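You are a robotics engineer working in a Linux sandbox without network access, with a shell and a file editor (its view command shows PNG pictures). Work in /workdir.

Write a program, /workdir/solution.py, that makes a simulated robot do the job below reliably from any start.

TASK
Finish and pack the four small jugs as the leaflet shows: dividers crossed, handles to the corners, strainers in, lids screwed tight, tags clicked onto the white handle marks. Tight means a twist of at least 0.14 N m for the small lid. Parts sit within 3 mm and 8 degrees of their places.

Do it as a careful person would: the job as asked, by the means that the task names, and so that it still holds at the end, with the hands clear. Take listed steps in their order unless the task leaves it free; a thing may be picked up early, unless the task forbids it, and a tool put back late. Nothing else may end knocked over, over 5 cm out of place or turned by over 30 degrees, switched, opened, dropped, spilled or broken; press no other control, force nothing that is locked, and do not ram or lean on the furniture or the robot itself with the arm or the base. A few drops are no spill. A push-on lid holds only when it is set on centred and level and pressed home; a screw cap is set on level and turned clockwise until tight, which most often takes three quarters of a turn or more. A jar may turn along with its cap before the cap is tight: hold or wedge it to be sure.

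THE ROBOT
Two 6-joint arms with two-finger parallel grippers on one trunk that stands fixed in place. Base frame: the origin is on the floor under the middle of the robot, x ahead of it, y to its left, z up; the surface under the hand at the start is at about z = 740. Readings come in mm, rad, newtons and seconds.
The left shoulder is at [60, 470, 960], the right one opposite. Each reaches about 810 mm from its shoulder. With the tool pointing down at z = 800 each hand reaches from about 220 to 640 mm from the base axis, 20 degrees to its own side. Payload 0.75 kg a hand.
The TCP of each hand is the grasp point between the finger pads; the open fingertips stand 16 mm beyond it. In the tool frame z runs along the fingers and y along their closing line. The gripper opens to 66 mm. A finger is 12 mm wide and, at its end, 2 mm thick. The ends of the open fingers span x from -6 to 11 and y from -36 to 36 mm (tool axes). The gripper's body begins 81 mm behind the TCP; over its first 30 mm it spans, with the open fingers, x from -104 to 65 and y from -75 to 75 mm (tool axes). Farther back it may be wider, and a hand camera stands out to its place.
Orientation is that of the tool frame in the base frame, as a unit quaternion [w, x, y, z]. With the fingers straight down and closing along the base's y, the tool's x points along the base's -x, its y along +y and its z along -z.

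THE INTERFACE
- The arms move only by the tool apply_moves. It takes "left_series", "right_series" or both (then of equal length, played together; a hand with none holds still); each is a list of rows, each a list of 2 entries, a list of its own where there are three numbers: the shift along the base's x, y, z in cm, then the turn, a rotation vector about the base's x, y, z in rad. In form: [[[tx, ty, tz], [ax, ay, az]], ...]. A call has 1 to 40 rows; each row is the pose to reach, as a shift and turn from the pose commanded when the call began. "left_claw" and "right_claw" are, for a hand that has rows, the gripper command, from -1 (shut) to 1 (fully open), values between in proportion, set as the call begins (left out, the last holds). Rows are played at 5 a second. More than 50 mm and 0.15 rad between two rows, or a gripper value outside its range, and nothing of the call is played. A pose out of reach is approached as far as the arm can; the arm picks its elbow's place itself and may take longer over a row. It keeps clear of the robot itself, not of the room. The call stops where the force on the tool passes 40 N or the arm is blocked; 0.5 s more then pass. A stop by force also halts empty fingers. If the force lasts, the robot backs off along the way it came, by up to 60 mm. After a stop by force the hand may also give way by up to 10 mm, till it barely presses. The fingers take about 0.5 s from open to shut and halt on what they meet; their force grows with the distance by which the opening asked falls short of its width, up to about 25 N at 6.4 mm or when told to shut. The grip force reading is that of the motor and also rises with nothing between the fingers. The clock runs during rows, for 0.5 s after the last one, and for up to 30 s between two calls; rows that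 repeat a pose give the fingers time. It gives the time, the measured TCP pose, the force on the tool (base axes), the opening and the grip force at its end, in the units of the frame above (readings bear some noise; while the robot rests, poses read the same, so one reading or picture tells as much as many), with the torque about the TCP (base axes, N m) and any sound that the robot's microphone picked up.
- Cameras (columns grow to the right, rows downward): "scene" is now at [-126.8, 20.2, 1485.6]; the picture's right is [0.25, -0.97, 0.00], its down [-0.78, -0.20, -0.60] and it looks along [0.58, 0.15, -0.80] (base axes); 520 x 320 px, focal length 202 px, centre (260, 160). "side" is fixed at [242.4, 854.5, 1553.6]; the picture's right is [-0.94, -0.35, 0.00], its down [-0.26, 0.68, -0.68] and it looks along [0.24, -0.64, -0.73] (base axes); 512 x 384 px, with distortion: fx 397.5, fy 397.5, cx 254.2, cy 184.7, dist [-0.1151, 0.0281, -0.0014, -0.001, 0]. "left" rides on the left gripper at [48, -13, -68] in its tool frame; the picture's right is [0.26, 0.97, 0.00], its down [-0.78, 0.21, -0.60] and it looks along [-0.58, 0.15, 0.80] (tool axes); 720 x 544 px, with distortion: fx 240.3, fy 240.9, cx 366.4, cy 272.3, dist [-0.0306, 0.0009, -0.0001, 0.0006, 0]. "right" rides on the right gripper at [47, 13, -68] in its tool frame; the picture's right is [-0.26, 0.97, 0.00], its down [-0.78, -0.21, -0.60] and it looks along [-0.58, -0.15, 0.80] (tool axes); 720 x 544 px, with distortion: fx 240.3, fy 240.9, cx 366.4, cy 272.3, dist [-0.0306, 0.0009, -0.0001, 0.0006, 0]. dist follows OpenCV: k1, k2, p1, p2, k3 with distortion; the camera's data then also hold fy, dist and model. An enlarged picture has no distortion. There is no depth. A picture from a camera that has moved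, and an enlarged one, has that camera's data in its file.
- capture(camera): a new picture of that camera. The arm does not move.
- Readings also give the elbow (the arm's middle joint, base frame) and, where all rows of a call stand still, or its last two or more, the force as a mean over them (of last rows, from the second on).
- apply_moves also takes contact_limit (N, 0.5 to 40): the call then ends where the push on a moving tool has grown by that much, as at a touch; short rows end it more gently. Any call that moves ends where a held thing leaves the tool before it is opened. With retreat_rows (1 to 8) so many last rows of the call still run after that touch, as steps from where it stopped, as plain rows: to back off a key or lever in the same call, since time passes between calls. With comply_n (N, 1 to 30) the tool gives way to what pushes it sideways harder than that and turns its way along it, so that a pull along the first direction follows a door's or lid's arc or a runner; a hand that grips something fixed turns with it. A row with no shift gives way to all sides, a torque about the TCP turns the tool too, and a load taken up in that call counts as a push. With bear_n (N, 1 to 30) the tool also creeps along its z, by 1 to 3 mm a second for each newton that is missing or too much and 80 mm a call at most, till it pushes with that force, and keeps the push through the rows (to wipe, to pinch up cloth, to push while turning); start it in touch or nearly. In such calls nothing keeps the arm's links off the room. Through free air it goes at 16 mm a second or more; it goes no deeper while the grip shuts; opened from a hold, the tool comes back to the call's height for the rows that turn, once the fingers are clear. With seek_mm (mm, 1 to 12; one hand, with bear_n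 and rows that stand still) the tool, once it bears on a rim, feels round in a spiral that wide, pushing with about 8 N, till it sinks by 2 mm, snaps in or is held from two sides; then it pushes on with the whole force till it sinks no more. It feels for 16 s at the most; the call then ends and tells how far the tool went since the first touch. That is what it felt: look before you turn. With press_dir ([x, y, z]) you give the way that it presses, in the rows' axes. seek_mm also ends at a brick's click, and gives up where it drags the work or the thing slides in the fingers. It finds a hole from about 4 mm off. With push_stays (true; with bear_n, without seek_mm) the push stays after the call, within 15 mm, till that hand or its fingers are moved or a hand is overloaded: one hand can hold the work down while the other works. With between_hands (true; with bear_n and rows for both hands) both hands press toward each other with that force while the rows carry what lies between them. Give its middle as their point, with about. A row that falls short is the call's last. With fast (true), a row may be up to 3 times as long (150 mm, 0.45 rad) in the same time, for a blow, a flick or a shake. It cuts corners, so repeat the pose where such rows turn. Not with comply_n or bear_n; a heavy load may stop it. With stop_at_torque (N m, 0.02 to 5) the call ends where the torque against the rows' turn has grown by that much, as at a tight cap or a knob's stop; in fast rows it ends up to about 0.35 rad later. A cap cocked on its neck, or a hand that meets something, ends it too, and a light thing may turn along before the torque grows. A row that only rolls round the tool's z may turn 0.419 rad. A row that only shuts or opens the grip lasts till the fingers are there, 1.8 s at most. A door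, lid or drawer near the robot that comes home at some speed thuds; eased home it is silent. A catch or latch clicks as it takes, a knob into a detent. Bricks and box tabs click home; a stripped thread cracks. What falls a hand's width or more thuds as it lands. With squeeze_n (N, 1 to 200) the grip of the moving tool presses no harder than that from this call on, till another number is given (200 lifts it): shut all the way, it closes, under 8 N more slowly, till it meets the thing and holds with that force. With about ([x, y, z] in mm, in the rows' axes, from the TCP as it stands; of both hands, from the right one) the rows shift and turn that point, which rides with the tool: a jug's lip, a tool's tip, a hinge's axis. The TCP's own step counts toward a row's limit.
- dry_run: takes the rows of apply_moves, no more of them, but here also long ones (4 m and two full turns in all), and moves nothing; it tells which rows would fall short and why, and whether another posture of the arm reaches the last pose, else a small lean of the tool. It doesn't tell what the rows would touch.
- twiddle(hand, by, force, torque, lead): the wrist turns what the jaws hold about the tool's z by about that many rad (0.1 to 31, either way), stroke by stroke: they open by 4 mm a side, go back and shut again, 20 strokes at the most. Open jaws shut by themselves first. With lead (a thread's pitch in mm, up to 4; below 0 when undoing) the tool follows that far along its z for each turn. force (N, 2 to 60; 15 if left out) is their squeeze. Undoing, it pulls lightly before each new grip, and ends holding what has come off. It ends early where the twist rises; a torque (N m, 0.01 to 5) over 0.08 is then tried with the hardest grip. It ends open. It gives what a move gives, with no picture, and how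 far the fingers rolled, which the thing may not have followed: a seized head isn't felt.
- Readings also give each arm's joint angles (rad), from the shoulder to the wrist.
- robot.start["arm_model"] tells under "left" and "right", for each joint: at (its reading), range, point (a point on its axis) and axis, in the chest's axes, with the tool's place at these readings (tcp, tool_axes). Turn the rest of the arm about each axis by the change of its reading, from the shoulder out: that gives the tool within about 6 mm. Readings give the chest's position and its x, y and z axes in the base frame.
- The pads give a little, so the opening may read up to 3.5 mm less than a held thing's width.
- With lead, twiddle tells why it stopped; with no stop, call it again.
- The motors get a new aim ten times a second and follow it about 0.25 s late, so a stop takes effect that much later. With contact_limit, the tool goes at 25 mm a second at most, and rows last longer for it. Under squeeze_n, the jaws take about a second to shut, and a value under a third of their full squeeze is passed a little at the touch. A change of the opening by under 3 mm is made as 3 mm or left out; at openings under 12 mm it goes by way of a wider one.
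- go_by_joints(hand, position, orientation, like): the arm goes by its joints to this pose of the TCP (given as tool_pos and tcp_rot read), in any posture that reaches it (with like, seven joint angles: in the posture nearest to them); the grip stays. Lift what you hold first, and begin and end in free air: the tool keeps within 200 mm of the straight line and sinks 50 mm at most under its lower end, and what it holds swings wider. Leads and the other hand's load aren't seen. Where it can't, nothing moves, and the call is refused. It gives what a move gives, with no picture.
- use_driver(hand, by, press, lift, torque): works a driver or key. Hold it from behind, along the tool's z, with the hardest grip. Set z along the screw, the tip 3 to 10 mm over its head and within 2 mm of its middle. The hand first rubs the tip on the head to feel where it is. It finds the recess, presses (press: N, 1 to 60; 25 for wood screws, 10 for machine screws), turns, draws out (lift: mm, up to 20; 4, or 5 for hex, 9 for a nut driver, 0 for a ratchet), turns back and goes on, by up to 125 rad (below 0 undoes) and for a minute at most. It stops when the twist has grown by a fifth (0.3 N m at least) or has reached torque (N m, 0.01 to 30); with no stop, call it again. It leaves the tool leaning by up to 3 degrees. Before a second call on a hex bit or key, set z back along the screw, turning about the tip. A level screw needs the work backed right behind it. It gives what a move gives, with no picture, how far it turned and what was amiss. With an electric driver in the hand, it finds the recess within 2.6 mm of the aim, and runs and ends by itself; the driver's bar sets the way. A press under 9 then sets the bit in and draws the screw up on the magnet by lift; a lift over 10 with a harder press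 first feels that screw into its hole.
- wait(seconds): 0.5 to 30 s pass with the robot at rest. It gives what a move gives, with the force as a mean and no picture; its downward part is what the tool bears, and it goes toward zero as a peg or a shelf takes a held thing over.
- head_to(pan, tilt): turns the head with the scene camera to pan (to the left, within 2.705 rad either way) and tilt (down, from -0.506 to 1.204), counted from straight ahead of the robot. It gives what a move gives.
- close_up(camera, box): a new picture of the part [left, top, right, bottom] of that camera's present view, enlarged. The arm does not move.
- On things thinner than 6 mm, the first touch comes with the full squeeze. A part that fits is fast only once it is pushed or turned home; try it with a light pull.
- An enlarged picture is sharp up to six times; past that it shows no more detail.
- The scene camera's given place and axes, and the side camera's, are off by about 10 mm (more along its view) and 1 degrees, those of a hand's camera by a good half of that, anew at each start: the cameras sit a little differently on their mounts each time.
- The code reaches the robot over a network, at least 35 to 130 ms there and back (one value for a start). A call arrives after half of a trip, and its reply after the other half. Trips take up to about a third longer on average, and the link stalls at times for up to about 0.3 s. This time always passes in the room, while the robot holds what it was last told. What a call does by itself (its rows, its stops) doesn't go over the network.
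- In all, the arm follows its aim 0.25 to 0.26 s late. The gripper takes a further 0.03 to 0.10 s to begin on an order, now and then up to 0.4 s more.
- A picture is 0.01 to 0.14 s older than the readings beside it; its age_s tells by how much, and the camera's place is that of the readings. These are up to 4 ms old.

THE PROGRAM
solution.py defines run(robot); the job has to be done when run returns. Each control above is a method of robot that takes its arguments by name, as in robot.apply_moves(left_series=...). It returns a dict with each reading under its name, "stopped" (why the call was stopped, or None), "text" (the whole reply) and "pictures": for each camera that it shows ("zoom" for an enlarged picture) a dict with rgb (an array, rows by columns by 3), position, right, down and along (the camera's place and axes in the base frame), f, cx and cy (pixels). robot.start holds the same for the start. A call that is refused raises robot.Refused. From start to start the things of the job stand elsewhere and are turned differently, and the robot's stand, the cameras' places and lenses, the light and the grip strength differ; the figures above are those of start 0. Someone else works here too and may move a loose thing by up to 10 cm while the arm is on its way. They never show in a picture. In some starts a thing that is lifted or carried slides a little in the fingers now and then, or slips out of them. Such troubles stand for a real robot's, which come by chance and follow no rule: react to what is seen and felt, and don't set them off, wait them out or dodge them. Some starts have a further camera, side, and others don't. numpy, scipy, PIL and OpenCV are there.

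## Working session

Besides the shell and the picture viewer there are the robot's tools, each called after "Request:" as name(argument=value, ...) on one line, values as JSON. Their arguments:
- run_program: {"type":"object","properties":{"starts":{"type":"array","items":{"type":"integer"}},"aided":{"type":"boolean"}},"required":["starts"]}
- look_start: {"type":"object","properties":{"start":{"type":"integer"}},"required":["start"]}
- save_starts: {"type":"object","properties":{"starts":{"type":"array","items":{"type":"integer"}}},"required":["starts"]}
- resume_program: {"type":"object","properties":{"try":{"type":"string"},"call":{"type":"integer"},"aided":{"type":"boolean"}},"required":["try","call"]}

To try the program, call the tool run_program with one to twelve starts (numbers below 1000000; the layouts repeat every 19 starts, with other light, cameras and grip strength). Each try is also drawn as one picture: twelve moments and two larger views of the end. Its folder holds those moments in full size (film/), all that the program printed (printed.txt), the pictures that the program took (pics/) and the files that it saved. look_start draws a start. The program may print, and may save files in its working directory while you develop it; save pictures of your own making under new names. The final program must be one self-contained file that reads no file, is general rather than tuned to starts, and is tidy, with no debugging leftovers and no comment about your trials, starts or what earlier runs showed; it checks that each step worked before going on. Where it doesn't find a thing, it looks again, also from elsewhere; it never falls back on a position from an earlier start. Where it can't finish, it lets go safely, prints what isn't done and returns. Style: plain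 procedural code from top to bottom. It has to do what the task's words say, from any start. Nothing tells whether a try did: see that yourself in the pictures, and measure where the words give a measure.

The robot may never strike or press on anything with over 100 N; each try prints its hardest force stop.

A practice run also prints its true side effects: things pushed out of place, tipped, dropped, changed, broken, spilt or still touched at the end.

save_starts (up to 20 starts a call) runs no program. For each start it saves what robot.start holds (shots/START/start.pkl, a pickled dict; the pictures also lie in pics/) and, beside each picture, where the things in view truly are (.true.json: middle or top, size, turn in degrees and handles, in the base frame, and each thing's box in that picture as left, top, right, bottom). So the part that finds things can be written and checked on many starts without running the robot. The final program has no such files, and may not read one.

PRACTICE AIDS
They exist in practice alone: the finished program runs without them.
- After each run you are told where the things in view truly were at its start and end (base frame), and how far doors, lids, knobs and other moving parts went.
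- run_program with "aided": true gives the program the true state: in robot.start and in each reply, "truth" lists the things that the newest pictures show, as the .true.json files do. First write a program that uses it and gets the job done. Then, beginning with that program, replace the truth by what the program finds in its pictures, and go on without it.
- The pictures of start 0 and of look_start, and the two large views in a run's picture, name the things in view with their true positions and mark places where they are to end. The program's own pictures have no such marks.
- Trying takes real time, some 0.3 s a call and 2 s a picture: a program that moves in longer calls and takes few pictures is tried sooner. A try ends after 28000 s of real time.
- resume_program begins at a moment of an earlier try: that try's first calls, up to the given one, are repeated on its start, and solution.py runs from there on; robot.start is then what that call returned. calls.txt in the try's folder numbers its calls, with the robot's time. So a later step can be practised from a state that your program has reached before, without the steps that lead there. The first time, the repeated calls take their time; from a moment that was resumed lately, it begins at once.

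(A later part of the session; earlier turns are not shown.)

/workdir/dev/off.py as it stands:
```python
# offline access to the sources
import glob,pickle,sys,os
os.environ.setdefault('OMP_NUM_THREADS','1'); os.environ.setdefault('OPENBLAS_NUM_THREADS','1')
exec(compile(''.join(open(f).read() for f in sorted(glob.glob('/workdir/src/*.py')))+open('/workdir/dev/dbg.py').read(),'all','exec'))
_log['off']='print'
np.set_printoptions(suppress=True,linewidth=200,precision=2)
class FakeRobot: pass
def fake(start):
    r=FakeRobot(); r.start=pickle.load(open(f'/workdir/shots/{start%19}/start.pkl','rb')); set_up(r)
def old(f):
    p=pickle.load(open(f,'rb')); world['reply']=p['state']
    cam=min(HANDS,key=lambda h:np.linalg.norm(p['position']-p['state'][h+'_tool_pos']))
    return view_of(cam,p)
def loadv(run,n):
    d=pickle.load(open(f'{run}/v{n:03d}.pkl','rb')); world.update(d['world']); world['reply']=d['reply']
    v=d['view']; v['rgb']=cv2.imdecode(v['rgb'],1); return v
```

View /tmp/m.png

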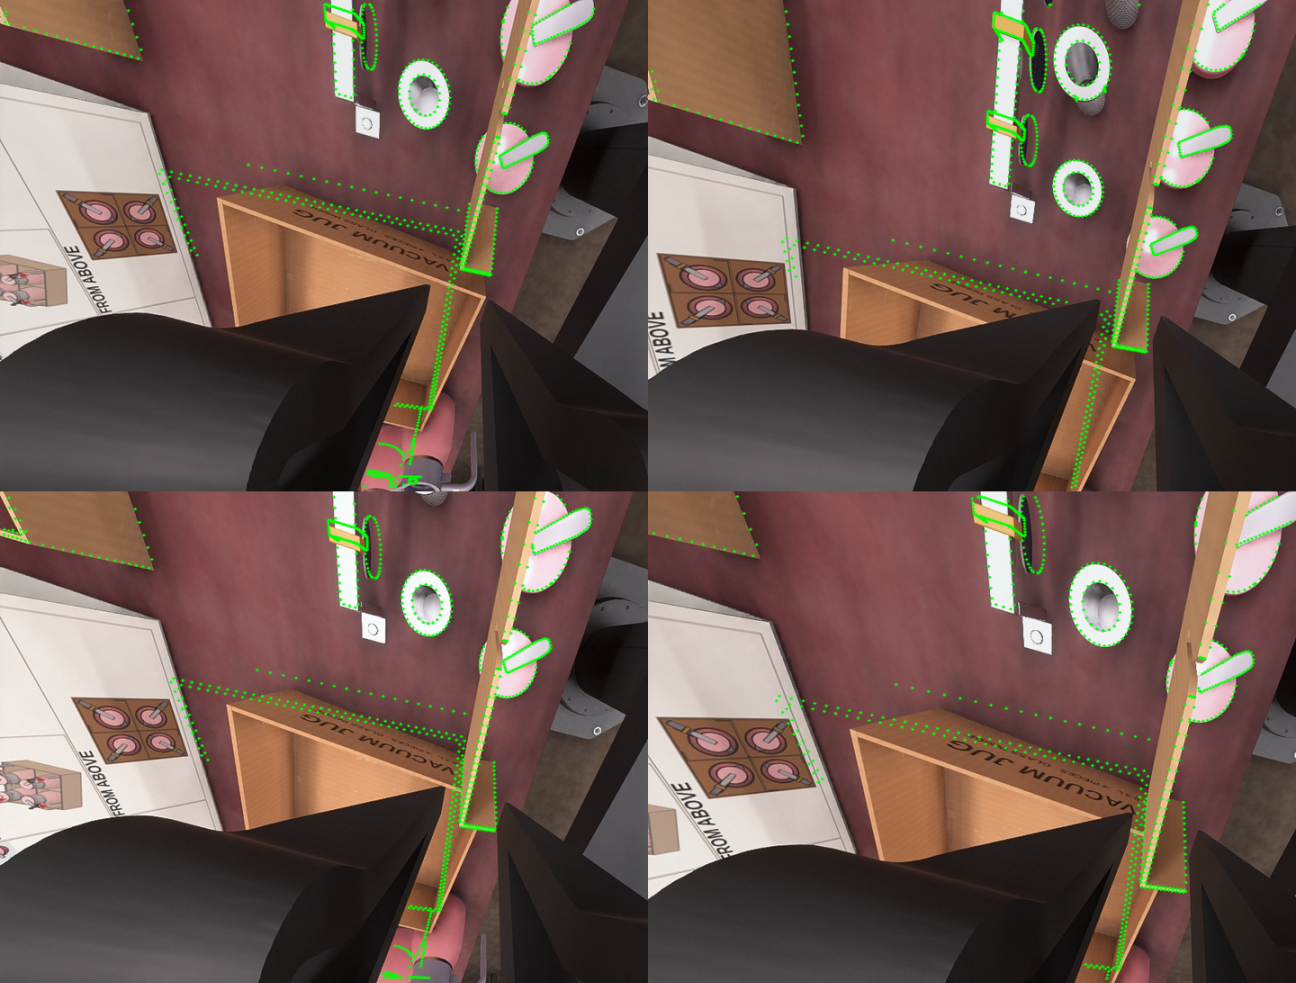

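```bash
cd /workdir && grep -B14 -A8 TROUBLE runs/061_start41/log.txt | grep -v -E " (fit|search) " | sed 's/  */ /g; s/\[ /[/g; s/ \]/]/g; s/{} at//; s/ M \[[^]]*\]//' | cut -c1-200; grep STEP runs/061_start41/log.txt | awk '{printf "%s:%s ",$1,$3}'; echo; sed -n 80,200p src/55_space.py; python dev/t_lever.py runs/061_* | awk '{print $3,$4,$8,$10,$14,$16,$NF}' | sort -k4,4n | tr '\n' ';'
```

```text
1307.0 match carton [458.01 219.7 739.41] -0.15 0.04 by [0.38 -0.04 -0.3 -0.04 0. -0.01] found 0.99 0.99
1307.0 view 187 left
1307.0 match jug [403.26 273.89 743.66] -45.29 0.02 by [-0.64 0.59 0.25 -0.01 0.02 -0.03] found 0.76 0.76
1307.0 OFF jug [-0.95 -0.59 0.25] -0.15
1307.0 checkpoint s17 call 879
1307.0 STEP 17 tag 1 real 1149 cpu 140 MB 467
1307.0 PLAN tag [464.91 -11.76 804.43] 6.90
1307.0 PICK left tag 6.90 [-6.6 0. 4.59] lean 16.00 yaw -0.00
1307.0 route left 29 0 100 0.00 [30, 22]
1314.2 play left 30 {'left_claw': 0.030303030303030276} at [446.78 17.41 969.75] lag [-18.1 20.99 102.64 2.86 1.66 -1.78] F [-4.2, 5.9, -0.8] gap 34.00 0.00 
1314.2 TROUBLE the left arm was stopped: it fell short
1316.3 play left 2  [443.69 22.18 983.35] lag [2.59 -1.28 -12.39 1.11 0.86 0.41] F [12.4, -12.4, 3.8] gap 34.00 0.10 
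1318.3 play right 2  [251.16 -438.34 1029.34] lag [-2.51 1.47 2.12 0.81 0.75 -0.28] F [-1.5, 0.3, -3.6] gap 65.90 0.10 
1318.3 PLAN tag [464.91 -11.76 804.43] 6.90
1318.3 PICK left tag 6.90 [-6.6 0. 4.59] lean 16.00 yaw -0.00
1318.3 route left 5 0 0 0.00 [30, 22]
1321.2 play left 7 {'left_claw': 0.030303030303030276} at [461.71 -1.23 871.35] lag [-0.25 2.88 2.95 -0.14 -0.39 0.24] F [0.7, -0.1, 2.4] gap 34.00 0.10 
1321.2 view 188 left
0.0:0 64.2:1 64.2:2 167.8:3 254.7:4 254.7:5 299.0:6 343.0:7 389.8:8 435.8:9 481.9:10 522.1:11 605.1:12 675.0:13 848.2:14 1027.9:15 1154.4:16 1307.0:17 1376.5:18 1482.4:19 1597.1:20 1709.3:21 1786.2:22 1791.0:23 1794.2:24 
    start, tree = tool(hand), obstacles(hand)
    ends = [(pose[:3, 3], room(hand, pose, opening, tree)) for pose in (start, goal)]
    lowest, tightest = min(start[2, 3], goal[2, 3]), min(0, leeway(hand, start), leeway(hand, goal)) - 1
    best, cheapest = None, 25.0
    for inward, rise in sorted(itertools.product((0, 60, 120), (0, 30, 60, 100, 140, 180, 220, 260, 300)), key=sum):
        legs = []
        for pose, step in ((start, 10 if world[hand]["held"] else 25), (goal, 20)):
            height = max(0, lowest + rise - pose[2, 3])
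            clear = above(hand, pose, min(height, 50))
            legs.append([pose] + line(pose, clear, step) + line(clear, within_reach(hand, shift(z=height) @ pose, inward), step))
        poses = legs[0][1:] + arc(hand, legs[0][-1], legs[1][-1]) + legs[1][::-1]
        poses = [pose for pose, then in zip(poses, poses[1:]) if np.abs(pose - then).max() > 1e-3] + [goal]
        joints = np.degrees([joints_for(hand, pose) for pose in [start] + poses])
        if np.abs(np.diff(joints, axis=0)).max() > 40 or min(leeway(hand, pose) for pose in poses) < tightest:
            continue
        cost = detour = (inward + rise) / 60
        for pose in poses[::-1]:
            if cost >= cheapest:
                break
            free = room(hand, pose, opening, tree)
            if free < min([20] + [at_end - 2 + 0.25 * np.linalg.norm(pose[:3, 3] - place) for place, at_end in ends]):
                cost = max(cost, detour + (20 - free) ** 2 / 15 if free > 2.5 else np.inf)
        if cost < cheapest:
            best, cheapest = poses, cost
            chosen = inward, rise, cost - detour  # DBG
    if best is None:
        raise Trouble("the %s hand finds no free way" % hand)
    trace("route", hand, len(best), *chosen, [round(float(free)) for _, free in ends])  # DBG
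    return best


def travel(hand, goal, opening=None):
    """Takes the tool to a pose round whatever is in the way, setting the fingers' opening as it goes."""
    if opening is None:
        follow(hand, route(hand, goal, gap(hand)))
    else:
        follow(hand, route(hand, goal, max(opening, gap(hand))), claw=opening / 33 - 1)


def rest(hand):
    if np.linalg.norm(between(tool(hand), REST[hand])[:3]) > 30:
        travel(hand, REST[hand])
jug -51 in -18 4.4 18 SNAP;jug -135 in -17 -0.7 15 SNAP;jug -135 in -17 1.4 14 SNAP;jug -45 in -17 2.2 19 SNAP;jug -50 in -16 1.5 15 SNAP;jug 41 in -15 0.0 17 SNAP;jug 44 in -15 1.0 15 SNAP;jug -45 out -14 0.6 18 SNAP;jug -49 out -14 0.0 16 SNAP;jug 42 out -14 -0.3 17 SNAP;jug 45 out -14 0.5 13 SNAP;jug 45 out -14 0.7 18 SNAP;jug -138 out -13 0.5 14 SNAP;jug -44 out -13 -0.5 18 SNAP;jug 134 in 14 1.5 12 SNAP;jug 135 in 14 1.2 13 SNAP;jug 135 in 14 2.0 12 SNAP;jug 136 in 14 1.6 18 SNAP;jug -137 out 15 0.9 17 SNAP;jug 132 in 15 -0.0 16 SNAP;jug 134 in 15 0.5 19 SNAP;jug -136 in 16 -0.3 15 SNAP;jug -136 in 16 0.2 15 SNAP;jug 46 out 16 2.5 16 SNAP;
```

```bash
cd /workdir && ls src && wc -l src/* && cat src/58_locate.py
```

```text
10_arm.py
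20_camera.py
30_edges.py
40_shapes.py
45_find.py
50_calibrate.py
55_space.py
58_locate.py
60_grasp.py
65_relay.py
68_carton.py
70_dividers.py
72_jugs.py
74_strainers.py
76_lids.py
78_tags.py
90_job.py
   372 src/10_arm.py
   149 src/20_camera.py
   267 src/30_edges.py
   170 src/40_shapes.py
    68 src/45_find.py
    53 src/50_calibrate.py
   121 src/55_space.py
   173 src/58_locate.py
   195 src/60_grasp.py
    92 src/65_relay.py
   114 src/68_carton.py
    92 src/70_dividers.py
    33 src/72_jugs.py
    43 src/74_strainers.py
   129 src/76_lids.py
    94 src/78_tags.py
    89 src/90_job.py
  2254 total


# ---------------------------------------------------------------- keeping track of the things

ROUND = np.arange(0, 360, 10)
# For each kind: how many there are, the turns that are searched, and the least score of a find.
STOCK = {"carton": (1, np.arange(-45, 45, 1), 0.3), "divider": (1, np.arange(-180, 0, 1), 0.3),
         "cross divider": (1, np.arange(-180, 0, 1), 0.3), "jug": (4, ROUND, 0.28), "lid": (4, ROUND, 0.25),
         "strainer": (4, (0,), 0.4), "rail": (1, np.arange(-110, -70, 1), 0.3), "tag": (4, (-90,), 0.22)}
# The ways in which a thing may have slid in the fingers: along the tool's x and z, and swung about its y.
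SLIDES = ((0, 0, 0), (0, 6, 0), (0, 12, 0), (0, -6, 0), (7, 0, 0), (-7, 0, 0), (0, 0, 8), (0, 0, -8), (0, 0, 16), (0, 0, -16),
          (0, 0, 24), (0, 0, -24))
WORKTOP = np.array([(260, -400), (780, 740)])
LOOKOUTS = {"left": ((310, 420, 1080, -10, 0, 0), (400, 560, 1060, 20, 5, 20), (560, 560, 1060, 0, 12, 0),
                     (480, 330, 1080, -30, 10, -30), (380, 120, 1020, -50, 15, -50)),
            "right": ((380, -280, 960, 10, 0, 0), (400, -60, 960, 50, 8, 50), (560, -240, 980, 20, 12, 20),
                      (560, -110, 980, 40, 20, 40))}


def relocate(thing, pose):
    """Gives a thing a new pose; what rests on it goes along."""
    change = pose @ inverse(thing["pose"])
    for other in world["things"]:
        if rests_on(other, thing):
            other["pose"] = twist(untwist(change @ other["pose"]))


def vacant(kind, pose, but=None):
    """Whether the top of a kind at this pose is clear of the other things that are known."""
    top = carry(pose, (0, 0, TOPS[kind][0]))
    return all(np.linalg.norm(carry(thing["pose"], LOAD_DOTS[thing["kind"]]) - top, axis=1).min() > 20
               for thing in world["things"] if thing["kind"] != "rail" and not rests_on(thing, but))


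def note(views, kind, pose):
    """Fits a standing thing to the views that show it best, and adds it to the known ones; a divider must fit well."""
    thing = {"kind": kind, "pose": pose, "on": None}
    best = sorted(views, key=lambda view: len(drawn(view, thing, pose)) / np.linalg.norm((view["pose"] - pose)[:3, 3]))
    nudge, _, found = fit(best[-5:], thing, (3, 3, 3, 0.1, 0.1, 3), 4)
    trace("note", kind, pose[:3, 3], float(found))  # DBG
    if found > 0.45 or "divider" not in kind:
        thing["pose"] = standing(*nudged(pose, nudge)[:3, 3], yaw_of(nudged(pose, nudge)))
        world["things"].append(thing)


def take_stock(views):
    """Finds all things of the job; where some are missing, it looks again from elsewhere."""
    for attempt in range(3):
        for kind, (count, yaws, least) in STOCK.items():
            area = WORKTOP
            if kind == "tag":
                area = [rail["pose"][:2, 3] + ((-20, -140), (20, 140)) for rail in things("rail")]
                area = area[0] if area else None
            if len(things(kind)) < count and area is not None:
                found = candidates(views, kind, TABLE + TOPS[kind][1], *area, yaws)
                trace("found", kind, *["(%d %d %d: %.2f)" % (p[0, 3], p[1, 3], yaw_of(p), s) for p, s in found[:count + 2]])  # DBG
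                for pose, score in found:
                    if score > least and len(things(kind)) < count and vacant(kind, pose):
                        note(views, kind, pose)
        missing = [kind for kind in STOCK if len(things(kind)) < STOCK[kind][0]]
        if not missing:
            return
        views = []
        for hand in HANDS:
            for place in LOOKOUTS[hand]:
                lookout = within_reach(hand, pointing(place[:3], *place[3:]), 50 * attempt)
                follow(hand, arc(hand, tool(hand), lookout))
                views.append(look(hand))
            follow(hand, arc(hand, tool(hand), REST[hand]))
    raise Trouble("not found: " + ", ".join(missing))


def bounds(thing, pose, margin):
    dots = LOAD_DOTS[thing["kind"]]
    return carry(pose, list(itertools.product(*zip(dots.min(0) - margin, dots.max(0) + margin))))


def put(view, thing, pose):
    """Notes where a view shows a thing."""
    hand = holder(thing)
    if hand:
        thing["grasp"] = inverse(view["tools"][hand]) @ pose
    relocate(thing, pose)


def match(view, thing, reach, yaws):
    """Moves a thing to where a view shows it within reach (mm); gives the share of its outline found, or 0."""
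    before, held = pose_in(view, thing), holder(thing)
    pose, best = before, 0.0
    level = {"tag": 1.6, "lid": 1.6, "strainer": 1.6, "rail": 0.05}.get(thing["kind"], 0.8)
    spread = (2, 2, 2, 3, 3, 3) if held else (3, 3, level, 0.15, 0.15, 3)
    searches = [(1.0, 0, (), 0), (0.92, reach, yaws, 0)]
    searches += [(0.6, reach, yaws, rise) for rise in (-4, 4) if thing["kind"] != "rail"]
    searches += [(0.84, 2, ROUND, 0)] * (thing["kind"] in ("jug", "lid") and not held and thing["on"] is None)
    for enough, area, turns, rise in searches:
        if best > enough:
            continue
        put(view, thing, pose if turns is ROUND else shift(z=rise) @ before)
        if area:
            put(view, thing, nudged(thing["pose"], search([view], thing, area, turns, 1.5 if area > 4 else 1.0)[0]))
        nudge, _, found = fit([view], thing, spread, 2.5)
        if found > max(best + 0.03, 0.65 if thing["kind"] == "carton" else 0.45):
            pose, best = nudged(thing["pose"], nudge), found
    trace("match", thing["kind"], pose[:3, 3], float(yaw_of(pose)), float(tilt_of(pose)), "by", between(before, pose), "found", float(best), float(found))  # DBG
    put(view, thing, pose if held else standing(*pose[:3, 3], yaw_of(pose)))
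    return best


def spot(hand, thing, reach=8.0):
    """Takes a close look at a standing thing; tells whether it is near where it was thought to be."""
    yaws = {"jug": range(-16, 17, 4), "lid": range(-12, 13, 6), "strainer": (0,), "tag": (0,)}
    view = look(hand, bounds(thing, thing["pose"], reach))
    return match(view, thing, reach, yaws.get(thing["kind"], (-1.5, -0.7, 0, 0.7, 1.5)))


def find_again(hand, thing):
    """Searches for a thing that has been moved, first from here and then from other places."""
    kind, place = thing["kind"], thing["pose"][:3, 3].copy()
    z, yaws = TABLE + TOPS[kind][1], (yaw_of(thing["pose"]),) if kind == "tag" else STOCK[kind][1]
    for k in range(6):
        if k:
            heading = bearing(hand, place) + (0, 0, 40, -40, 0, 60)[k]
            over = (place[0], place[1], max(z + TOPS[kind][0] + 130 + 15 * k, 960))
            travel(hand, clear_above(hand, pointing(over, heading, 10, heading)))
            if k == 1 and spot(hand, thing):
                return
        view = look(hand)
        found = candidates([view], kind, z, place[:2] - 130 - 25 * k, place[:2] + 130 + 25 * k, yaws)
        trace("found", kind, *["(%d %d %d: %.2f)" % (p[0, 3], p[1, 3], yaw_of(p), s) for p, s in found[:5]])  # DBG
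        before = thing["pose"]
        for pose in [pose for pose, score in found if score > 0.6 * STOCK[kind][2] and vacant(kind, pose, thing)][:2]:
            relocate(thing, pose)
            if spot(hand, thing) > 0.55:
                return
            relocate(thing, before)
    raise Trouble("a %s is not to be found" % kind)


def in_place(hand, thing, within=3.0):
    """Looks for a thing; tells whether it was within so many mm of where it was thought to be."""
    before = thing["pose"]
    if not spot(hand, thing):
        if holder(thing):
            raise Trouble("the %s is not in the hand" % thing["kind"])
        if thing["on"] is None:
            find_again(hand, thing)
        elif in_place(hand, thing["on"]) and not spot(hand, thing, 16):
            raise Trouble("a %s is not where it was put" % thing["kind"])
    change = between(before, thing["pose"])
    return np.linalg.norm(change[:2]) < within and abs(change[5]) < 2.5 * within


def check_hold(hand):
    """Measures how the held thing sits in the fingers; tells whether it shows there."""
    thing = world[hand]["held"]
    cameras = HANDS if thing["kind"] == "cross divider" and hand == "left" else (hand,)
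    views = [look(camera, bounds(thing, tool(hand) @ thing["grasp"], 8 if camera == hand else 25)) for camera in cameras]
    pads, before = shift(PAD, 0, TIP - 4), thing["grasp"]
    best, most = pose_in(views[0], thing), 0.4
    for x, z, swing in SLIDES:
        thing["grasp"] = shift(x, 0, z) @ pads @ turn("y", swing) @ inverse(pads) @ before
        for _ in range(2):
            pose = pose_in(views[0], thing)
            nudge, _, found = fit(views, thing, (2, 2, 2, 3, 3, 3), 3.5)
            put(views[0], thing, nudged(pose, nudge))
        if found > most:
            best, most = thing["pose"], found + 0.08
        if most > 0.75:
            break
    put(views[0], thing, best)
    found = most - 0.08  # DBG
    trace("hold", thing["kind"], "pose", thing["pose"][:3, 3], float(yaw_of(thing["pose"])), "tilt", float(tilt_of(thing["pose"])), "found", float(found))  # DBG
    return most > 0.4
```

```bash
cd /workdir && cat src/30_edges.py src/70_dividers.py src/90_job.py
```

```text
# ---------------------------------------------------------------- fitting outlines to pictures

# For each kind of edge, the ways in which the colour inside may differ from that outside.
BRIGHTER, YELLOWER, GREYER = (0.58, 0.58, 0.58), (0.15, 0.65, -0.75), (-0.75, 0.45, 0.48)
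DARKER, REDDER, BLUER = (-0.58, -0.58, -0.58), (0.8, -0.45, -0.4), (-0.1, -0.6, 0.8)
EDGE_KINDS = {"dark": (DARKER, DARKER), "bright": (BRIGHTER, BRIGHTER), "card": (YELLOWER, YELLOWER),
              "card top": (BRIGHTER, YELLOWER), "grey": (GREYER, GREYER), "grey top": (BRIGHTER, GREYER),
              "pink": ((0.8, 0.4, 0.45), BLUER), "red": (REDDER, REDDER), "any": (BRIGHTER, DARKER),
              "yellow": ((0.5, 0.35, -0.8), YELLOWER), "clip": ((0.5, 0.35, -0.8), (0.1, -0.1, -0.99))}


def edge(points, along, outward, kind):
    """Rows of an outline: point, direction, the way out of the thing, and the two colour steps."""
    points = np.atleast_2d(points)
    return np.column_stack([np.broadcast_to(part, points.shape)
                            for part in (points, along, outward, *EDGE_KINDS[kind])])


def segment(start, end, outward, kind, spacing):
    start, end = np.array(start, float), np.array(end, float)
    count = max(1, int(round(np.linalg.norm(end - start) / spacing)))
    return edge(start + np.outer((np.arange(count) + 0.5) / count, end - start), unit(end - start), outward, kind)


def polygon(corners, kind, spacing, outward=1):
    """The edges of a level face whose corners go round anticlockwise."""
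    corners = np.array(corners, float)
    return np.concatenate([segment(a, b, outward * unit(np.cross(b - a, UP)), kind, spacing)
                           for a, b in zip(corners, np.roll(corners, -1, 0))])


def rectangle(x, y, z):
    return [(x[0], y[0], z), (x[1], y[0], z), (x[1], y[1], z), (x[0], y[1], z)]


def radial(degrees):
    angles = np.radians(np.atleast_1d(degrees))
    return np.column_stack([np.cos(angles), np.sin(angles), 0 * angles])


def circle(radius, z, degrees, kind, outward=(1, 0)):
    """Points of a level circle; outward is given as its radial and upward part."""
    out = radial(degrees)
    return edge(radius * out + z * UP, np.cross(UP, out), outward[0] * out + outward[1] * UP, kind)


def flanks(profile, eye, kind, spacing):
    """The two side outlines of a turned shape, given as (z, radius) pairs."""
    profile = np.array(profile, float)
    z = np.arange(profile[0, 0] + spacing / 2, profile[-1, 0], spacing)
    radius = np.interp(z, *profile.T)
    slope = (np.interp(z + 1, *profile.T) - np.interp(z - 1, *profile.T)) / 2
    cosine = (radius + slope * (eye[2] - z)) / max(np.hypot(*eye[:2]), 1e-3)
    shown = np.abs(cosine) < 0.97
    z, radius, slope = z[shown, None], radius[shown, None], slope[shown, None]
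    rows = []
    for side in (1, -1):
        out = radial(np.degrees(np.arctan2(eye[1], eye[0]) + side * np.arccos(cosine[shown])))
        points, normal = radius * out + z * UP, out - slope * UP
        rows.append(edge(points, unit(np.cross(normal, points - eye)), normal, kind))
    return np.concatenate(rows)


def moved(pose, rows):
    return np.column_stack([carry(pose, rows[:, :3]), rows[:, 3:6] @ pose[:3, :3].T,
                            rows[:, 6:9] @ pose[:3, :3].T, rows[:, 9:]])


def hull(points):
    """A convex solid: its planes, the corners of its faces, and the middle and radius of a ball round it."""
    skin = ConvexHull(np.array(points, float))
    middle = (skin.min_bound + skin.max_bound) / 2
    return (np.unique(skin.equations.round(4), axis=0), skin.points[skin.simplices], middle,
            np.linalg.norm(skin.points - middle, axis=1).max())


def dotted(solids, spacing):
    """Points all over the surfaces of solids."""
    faces = np.concatenate([solid[1] for solid in solids])
    dots = [faces.reshape(-1, 3)]
    for face in faces:
        count = int(1.5 * np.linalg.norm(face - np.roll(face, 1, 0), axis=1).max() / spacing) + 1
        a, b = np.array(np.triu_indices(count + 1)) / count
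        dots.append(np.c_[a, b - a, 1 - b] @ face)
    dots = np.concatenate(dots)
    return dots[np.unique((dots / spacing).round() @ (1, 1e3, 1e6), return_index=True)[1]]


def box(low, high):
    return hull(list(itertools.product(*zip(low, high))))


def turned(*profile, angles=range(0, 360, 20)):
    """A convex solid with a profile of (z, radius) pairs."""
    return hull(np.concatenate([radius * radial(angles) + z * UP for z, radius in profile]))


def blocked(solids, pose, eye, points, grown):
    """Which lines of sight meet one of the solids, these being grown by so many mm."""
    eye, way = carry(inverse(pose), eye), (points - eye) @ pose[:3, :3]
    length = np.sqrt(np.einsum("ij,ij->i", way, way))
    hit = np.zeros(len(points), bool)
    for planes, _, middle, radius in solids:
        near = (way @ (middle - eye) / length) ** 2 > (middle - eye) @ (middle - eye) - (radius + 2) ** 2
        if near.any():
            closing = planes[:, :3] @ way[near].T + 1e-9
            crossing = (grown - planes[:, :3] @ eye - planes[:, 3])[:, None] / closing
            enter = np.where(closing < 0, crossing, 0).max(0)
            hit[near] |= enter < np.minimum(np.where(closing > 0, crossing, 1).min(0), 1 - 0.5 / length[near])
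    return hit


def holder(thing):
    return next((hand for hand in HANDS if world[hand]["held"] is thing), None)


def pose_in(view, thing):
    """Where a thing was when the picture was taken; a held thing rides with its hand."""
    return view["tools"][holder(thing)] @ thing["grasp"] if holder(thing) else thing["pose"]


def in_sight(view, thing, pose, points):
    """Which points of a thing are in the picture, and hidden neither by things nor by the fingers."""
    eye = view["pose"][:3, 3]
    pixels = project(view, points)
    shown = ((pixels > 4) & (pixels < view["size"] - 5)).all(1)
    if thing["kind"] == "fingers":
        return shown
    for other in world["things"]:
        if other is not thing:
            shown &= ~blocked(SOLIDS[other["kind"]], pose_in(view, other), eye, points, -0.3)
    for hand in HANDS:
        for solids, place in hand_solids(view["tools"][hand], view["gaps"][hand], hand != view["camera"]):
            shown &= ~blocked(solids, place, eye, points, 0.5)
    return shown & ~blocked(SOLIDS[thing["kind"]], pose, eye, points, -0.8)


def drawn(view, thing, pose):
    """The part of a thing's outline that shows in a view, in the thing's own frame; a jug's includes the top of its tight lid."""
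    eye = carry(inverse(pose), view["pose"][:3, 3])
    rows = finger_outline(view["gaps"][view["camera"]]) if thing["kind"] == "fingers" else OUTLINES[thing["kind"]](eye)
    rows = rows[in_sight(view, thing, pose, carry(pose, rows[:, :3]))]
    for lid in world["things"]:
        if lid["on"] is thing and lid.get("tight"):
            seat = inverse(thing["pose"]) @ lid["pose"]
            top = drawn(view, lid, pose @ seat)
            rows = np.r_[rows, moved(seat, top[(top[:, 0] > -30) & (top[:, 2] >= CAP_TOP)])]
    return rows


def in_picture(view, rows):
    """Pixels of an outline, and the directions in the picture that lead out of the thing."""
    pixels = project(view, rows[:, :3])
    along = unit(project(view, rows[:, :3] + 0.2 * rows[:, 3:6]) - pixels)
    across = along[:, ::-1] * [1, -1]
    outward = project(view, rows[:, :3] + 0.2 * rows[:, 6:9]) - pixels
    return pixels, across * np.where((across * outward).sum(1, keepdims=True) < 0, -1, 1)


def colour_slopes(view, blur):
    """How the colours change to the right and downward, relative to the brightness around."""
    if view.get("blur") != blur:
        rgb = view["rgb"].astype(np.float32)
        level = cv2.GaussianBlur(rgb.mean(2), (0, 0), 6 + 2 * blur)[..., None] + 40
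        rgb = cv2.GaussianBlur(rgb, (0, 0), blur)
        view["slopes"] = [cv2.Sobel(rgb, -1, dx, 1 - dx) * ((0.6 + blur) / 4) / level for dx in (1, 0)]
        view["blur"] = blur
    return view["slopes"]


def slopes_at(view, pixels, blur):
    where = np.nan_to_num(pixels, nan=-9).astype(np.float32)
    return [cv2.remap(slope, where, None, cv2.INTER_LINEAR) for slope in colour_slopes(view, blur)]


def edge_strength(view, pixels, across, rows, blur):
    """For pixels (outline point, trial, 2), the size of a colour step of the right kind and direction."""
    right, down = slopes_at(view, pixels, blur)
    x, y = across[..., :1].astype(np.float32), across[..., 1:].astype(np.float32)
    step, sideways = -(right * x + down * y), right * y - down * x
    size = np.sqrt((step ** 2).sum(-1))
    kind = (step @ rows[:, 9:].reshape(-1, 2, 3).transpose(0, 2, 1).astype(np.float32)).max(-1)
    straight = size ** 2 / (size ** 2 + (sideways ** 2).sum(-1) + 1e-5)
    return size, np.clip(5 * (kind / (size + 1e-4) - 0.1), 0, 1) * straight ** 2


def nearest_edges(view, rows, reach):
    """For each outline point, how far out (pixels) the best fitting edge lies, and how sure that is."""
    pixels, across = in_picture(view, rows)
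    offsets = np.arange(-np.ceil(reach) - 1, np.ceil(reach) + 1.1, 0.5)
    size, fitting = edge_strength(view, pixels[:, None] + offsets[:, None] * across[:, None], across[:, None], rows, 0.8)
    peak = (size[:, 2:-2] >= size[:, 1:-3]) & (size[:, 2:-2] > size[:, 3:-1])
    sure = (fitting * np.clip((size - 0.02) / (size + 0.05), 0, 1))[:, 2:-2] * peak
    best = (sure * np.exp(-(offsets[2:-2] / reach) ** 2)).argmax(1)
    each = np.arange(len(rows))
    before, at, after = (size[each, best + k] for k in (0, 2, 4))
    finer = np.clip(0.5 * (before - after) / np.minimum(before - 2 * at + after, -1e-6), -0.5, 0.5)
    return pixels, across, offsets[best + 2] + finer, sure[each, best]


def fit(views, thing, spread, reach=4.0):
    """Fits a thing's pose to the edges in the views.

    spread: how unsure its shift (mm) and turn (degrees) are; reach: how far to look for edges (mm).
    Gives the nudge, its information matrix and the share of the outline that was found; of a loose divider's ends, if less.
    """
    prior = np.diag(np.array(spread, float) ** -2)
    nudge = np.zeros(6)
    for part in (1, 1, 0.7, 0.5, 0.35, 0.25, 0.2, 0.2):
        matches = []
        for view in views:
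            pose = nudged(pose_in(view, thing), nudge)
            rows = drawn(view, thing, pose)
            if len(rows) > 3:
                scale = view["focus"][0] / np.median(np.linalg.norm(carry(pose, rows[:, :3]) - view["pose"][:3, 3], axis=1))
                near = max(reach * part * scale, 1.5, 0.6 * scale)
                pixels, across, offset, sure = nearest_edges(view, moved(pose, rows), near)
                steps = [project(view, carry(nudged(pose, 0.1 * one), rows[:, :3])) for one in np.eye(6)]
                slope = np.nan_to_num(np.column_stack([((step - pixels) * across).sum(1) / 0.1 for step in steps]))
                sizes = np.full((len(rows), 2), (near, max(0.5, 0.25 * scale)))
                matches.append(np.column_stack([slope, offset, sure, sizes, np.abs(rows[:, 3]) < 0.5]))
        if not matches:
            return np.zeros(6), 0 * prior, 0.0
        slope, (offset, sure, near, noise, crosswise) = np.concatenate(matches)[:, :6], np.concatenate(matches)[:, 6:].T
        change = np.zeros(6)
        for narrowing in (1, 0.6, 0.4, 0.4):
            weight = 0.3 * sure / noise ** 2 / (1 + ((offset - slope @ change) / (narrowing * near)) ** 2) ** 2
            information = slope.T * weight @ slope
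            change = np.linalg.solve(information + prior, slope.T @ (weight * offset) - prior @ nudge)
        nudge += change
    found = (sure > 0.15) & (np.abs(offset - slope @ change) < 0.7 * near)
    trace("fit", thing["kind"], [v.get("n") for v in views], nudge, "sd", np.sqrt(np.diag(np.linalg.inv(information + prior))), "found %d/%d" % (found.sum(), len(found)))  # DBG
    share = found.sum() / max(len(found), 15)
    if "divider" in thing["kind"] and thing["on"] is None and not holder(thing):
        share = min(share, found @ crosswise / max(crosswise.sum(), 10))
    return nudge, information, share


def scores(view, thing, pose, shifts, blur):
    """How well the outline fits when the pose is shifted by each of the shifts."""
    rows = moved(pose, drawn(view, thing, pose))
    if len(rows) < 8:
        return np.zeros(len(shifts))
    rows = rows[::len(rows) // 100 + 1]
    across = in_picture(view, rows)[1]
    size, fitting = edge_strength(view, project(view, rows[:, None, :3] + shifts), across[:, None], rows, blur)
    return (fitting * size / (size + 0.12)).sum(0) / max(len(rows), 20)


def search(views, thing, reach, yaws=(0,), step=1.5):
    """The nudge within reach (mm) and the given turns that fits a thing's outline best, and its score."""
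    grid = np.arange(-np.ceil(reach / step), np.ceil(reach / step) + 1) * step
    shifts = np.array([(x, y, 0) for x in grid for y in grid if np.hypot(x, y) <= reach + step / 2])
    best = (np.zeros(6), -1.0)
    for yaw in yaws:
        total = 0
        for view in views:
            pose = pose_in(view, thing) @ turn("z", yaw)
            scale = view["focus"][0] / np.linalg.norm(pose[:3, 3] - view["pose"][:3, 3])
            total = total + scores(view, thing, pose, shifts, max(0.8, round(0.4 * step * scale)))
        total = total / len(views) * (1 - 0.1 * (shifts ** 2).sum(1) / reach ** 2)
        if total.max() > best[1]:
            best = (np.r_[shifts[total.argmax()], 0, 0, yaw], total.max())
    trace("search", thing["kind"], best[0], float(best[1]))  # DBG
    return best


# ---------------------------------------------------------------- dividers

def divider_cells(divider):
    first = -90 if divider["kind"] == "divider" else 0
    return [standing(0, 0, FLOOR, first + flip) for flip in (0, 180)]


def fetch_divider(divider):
    """The right hand takes a divider by one end and passes it to the left one, which holds it near its middle."""
    meetings = [standing(340, 30, 885, yaw) for yaw in (90, -90)]

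    def by_near_end(grasp):
        pads = carry(grasp, (PAD, 0, 4))
        return 0 if abs(pads[0]) > 90 and carry(divider["pose"], pads)[1] < divider["pose"][1, 3] else np.inf

    def left_plan():
        places = [the_carton()["pose"] @ cell for cell in divider_cells(divider)]
        return best_grasp("left", divider, divider["pose"], places, 110)

    if not holder(divider):
        pick("right", divider, lambda: best_grasp("right", divider, divider["pose"], meetings, 0, by_near_end))
        lift("right")
    hover("right", lambda: min(meetings, key=lambda pose: holding("right", pose)[1, 3]))
    place = pick("left", divider, left_plan)
    divider["cell"] = min(divider_cells(divider), key=lambda cell: np.abs(the_carton()["pose"] @ cell - place).sum())
    let_go("right", 24, 45)
    rest("right")


def watch_carton():
    """The right hand's camera looks at the carton from the side, where it sees the face of the cross divider."""
    x, y = the_carton()["pose"][:2, 3]
    travel("right", clear_above("right", pointing((x - 40, y - 290, 960), 80, 25, 80)), 66)


def insert_divider(divider):
    """One lower corner goes in first and pushes its wall a little toward the left arm; then the other one follows."""
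    rim = WALL_TOP - FLOOR
    end = np.sign(carry(inverse(place_of(divider)), world["left"]["shoulder"])[0])
    corner = shift(end * CARD_LENGTH)

    def posed(along, height, tilt):
        return place_of(divider) @ shift(end * along, 0, height) @ corner @ turn("y", end * tilt) @ inverse(corner)

    def past_wall():
        return (inverse(posed(0, rim - 10, 5)) @ divider["pose"] @ corner)[0, 3] - end * (INNER - 1)

    def slide_down():
        for _ in range(3):
            left = lower("left", holding("left", posed(0, 0, 0)), foot, 14, 6)
            check_hold("left")
            height = (divider["pose"] - place_of(divider))[2, 3]
            trace("LEFT", float(left), between(place_of(divider), divider["pose"]))  # DBG
            if max(left, height) < 8 and tilt_of(divider["pose"]) < 4:
                return True
            settle("left", holding("left", posed(0, height + 3, 0)), 1.5, foot, 3)
        return False

    for _ in range(3):
        hover("left", lambda: posed(-8, rim + 25, 5), the_carton())
        foot = divider["grasp"][:3, 3]
        settle("left", holding("left", posed(-8, rim + 10, 5)), 1.2, foot)
        if lower("left", holding("left", posed(-8, rim - 10, 5)), foot) < 5:
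            settle("left", holding("left", posed(7, rim - 10, 5)), 1.5, foot, 3)
            trace("PAST", float(past_wall()))  # DBG
            relocate(the_carton(), shift(*past_wall() * place_of(divider)[:3, 0]) @ the_carton()["pose"])
            if not spot("left", the_carton(), 14):
                raise Trouble("the carton is not to be seen")
            trace("PAST", float(past_wall()))  # DBG
            divider["grasp"] = divider["grasp"] @ shift(-past_wall())
            settle("left", holding("left", posed(1, rim - 10, 5)), 1.0, foot, 3)
            servo("left", holding("left", posed(1, rim - 12, 2.5)), foot)
            servo("left", holding("left", posed(1, rim - 14, 0)), foot)
            look("left")  # DBG
            if slide_down():
                release_in_carton(divider)
                return
        go("left", above("left", tool("left"), rim + 25 - (divider["pose"] - place_of(divider))[2, 3]), 10)
    raise Trouble("a divider does not go down into the carton")


def put_divider(divider):
    if divider["on"] is None:
        if holder(divider) != "left":
            fetch_divider(divider)
        if divider["kind"] == "cross divider":
            watch_carton()
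        insert_divider(divider)
    rest("right")
    centre(divider, 2.4)


# ---------------------------------------------------------------- the job

def recover():
    """Sees what the hands still hold, lifts them clear, and looks for what they have lost."""
    lost = []
    for hand in HANDS:
        world["reply"] = world["robot"].wait(seconds=0.5)
        thing = world[hand]["held"]
        if thing and not fits_grip(hand, thing):
            world[hand]["held"] = None
            lost.append((hand, thing))
        elif thing and thing["kind"] == "lid" and thing["on"]:
            release_lid(thing)
        elif thing and (thing["kind"] == "carton" or thing["on"]):
            let_go(hand, WIDTHS[thing["kind"]][1], 60)
        if world[hand]["held"] is None and gap(hand) < 20:
            grip(hand, 24)
        go(hand, clear_above(hand, tool(hand)), 10)
    for hand, thing in lost:
        if thing["on"] is None:
            relocate(thing, standing(*thing["pose"][:2, 3], TABLE + TOPS[thing["kind"]][1], yaw_of(thing["pose"])))
            in_place(hand, thing)
    thing = world["right"]["held"]
    if thing and "divider" not in thing["kind"]:
        set_down("right", thing["from"])
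    if world["right"]["held"] is None:
        rest("right")


def attempt(step, *arguments):
    """Does a step; after a trouble it puts the arms in order and tries again, three times in all."""
    for tries in range(3):
        try:
            if tries:
                recover()
            return step(*arguments)
        except Trouble as trouble:
            print("Trouble:", trouble)
            trace("TROUBLE", trouble)  # DBG
    raise Trouble("three tries have failed")


def put_back(hand):
    if world[hand]["held"]:
        set_down(hand, world[hand]["held"]["from"])


def put_below(hand):
    thing = world[hand]["held"]
    if thing:
        lower(hand, shift(z=TABLE + TOPS[thing["kind"]][1] - thing["pose"][2, 3]) @ tool(hand))
        let_go(hand, WIDTHS[thing["kind"]][1], 60)


def leave():
    """Sets down what the hands hold, where it came from or else on what is below, and takes them away from the work."""
    for hand, step in itertools.product(HANDS, (put_back, put_below, rest)):
        try:
            step(hand)
        except (Trouble, world["robot"].Refused) as trouble:
            print("Trouble:", trouble)


def steps():
    """The steps of the job in their order: what each one is called, its function and its arguments."""
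    def each(name, step, arguments=CELLS):
        return [("%s %d" % (name, k + 1), step, argument) for k, argument in enumerate(arguments)]

    return ([("finding the parts", lambda: take_stock(calibrate())),
             ("carton within reach", draw_carton_near),
             ("divider", lambda: put_divider(things("divider")[0])),
             ("cross divider", lambda: put_divider(things("cross divider")[0])),
             ("carton within reach", draw_carton_near)]
            + each("jug", put_jug) + each("strainer", put_strainer) + each("lid", put_lid)
            + each("tag", put_tag, (1, 2, 3, 4)) + each("last look at jug", lambda cell: centre(jug_in(cell), 1.6)))


def run(robot):
    set_up(robot)
    to_do = steps()
    try:
        while to_do:
            attempt(*to_do[0][1:])
            to_do.pop(0)
    except (Trouble, robot.Refused) as trouble:
        print("Stopped: %s. Not done: %s." % (trouble, ", ".join(step[0] for step in to_do)))
    leave()
```

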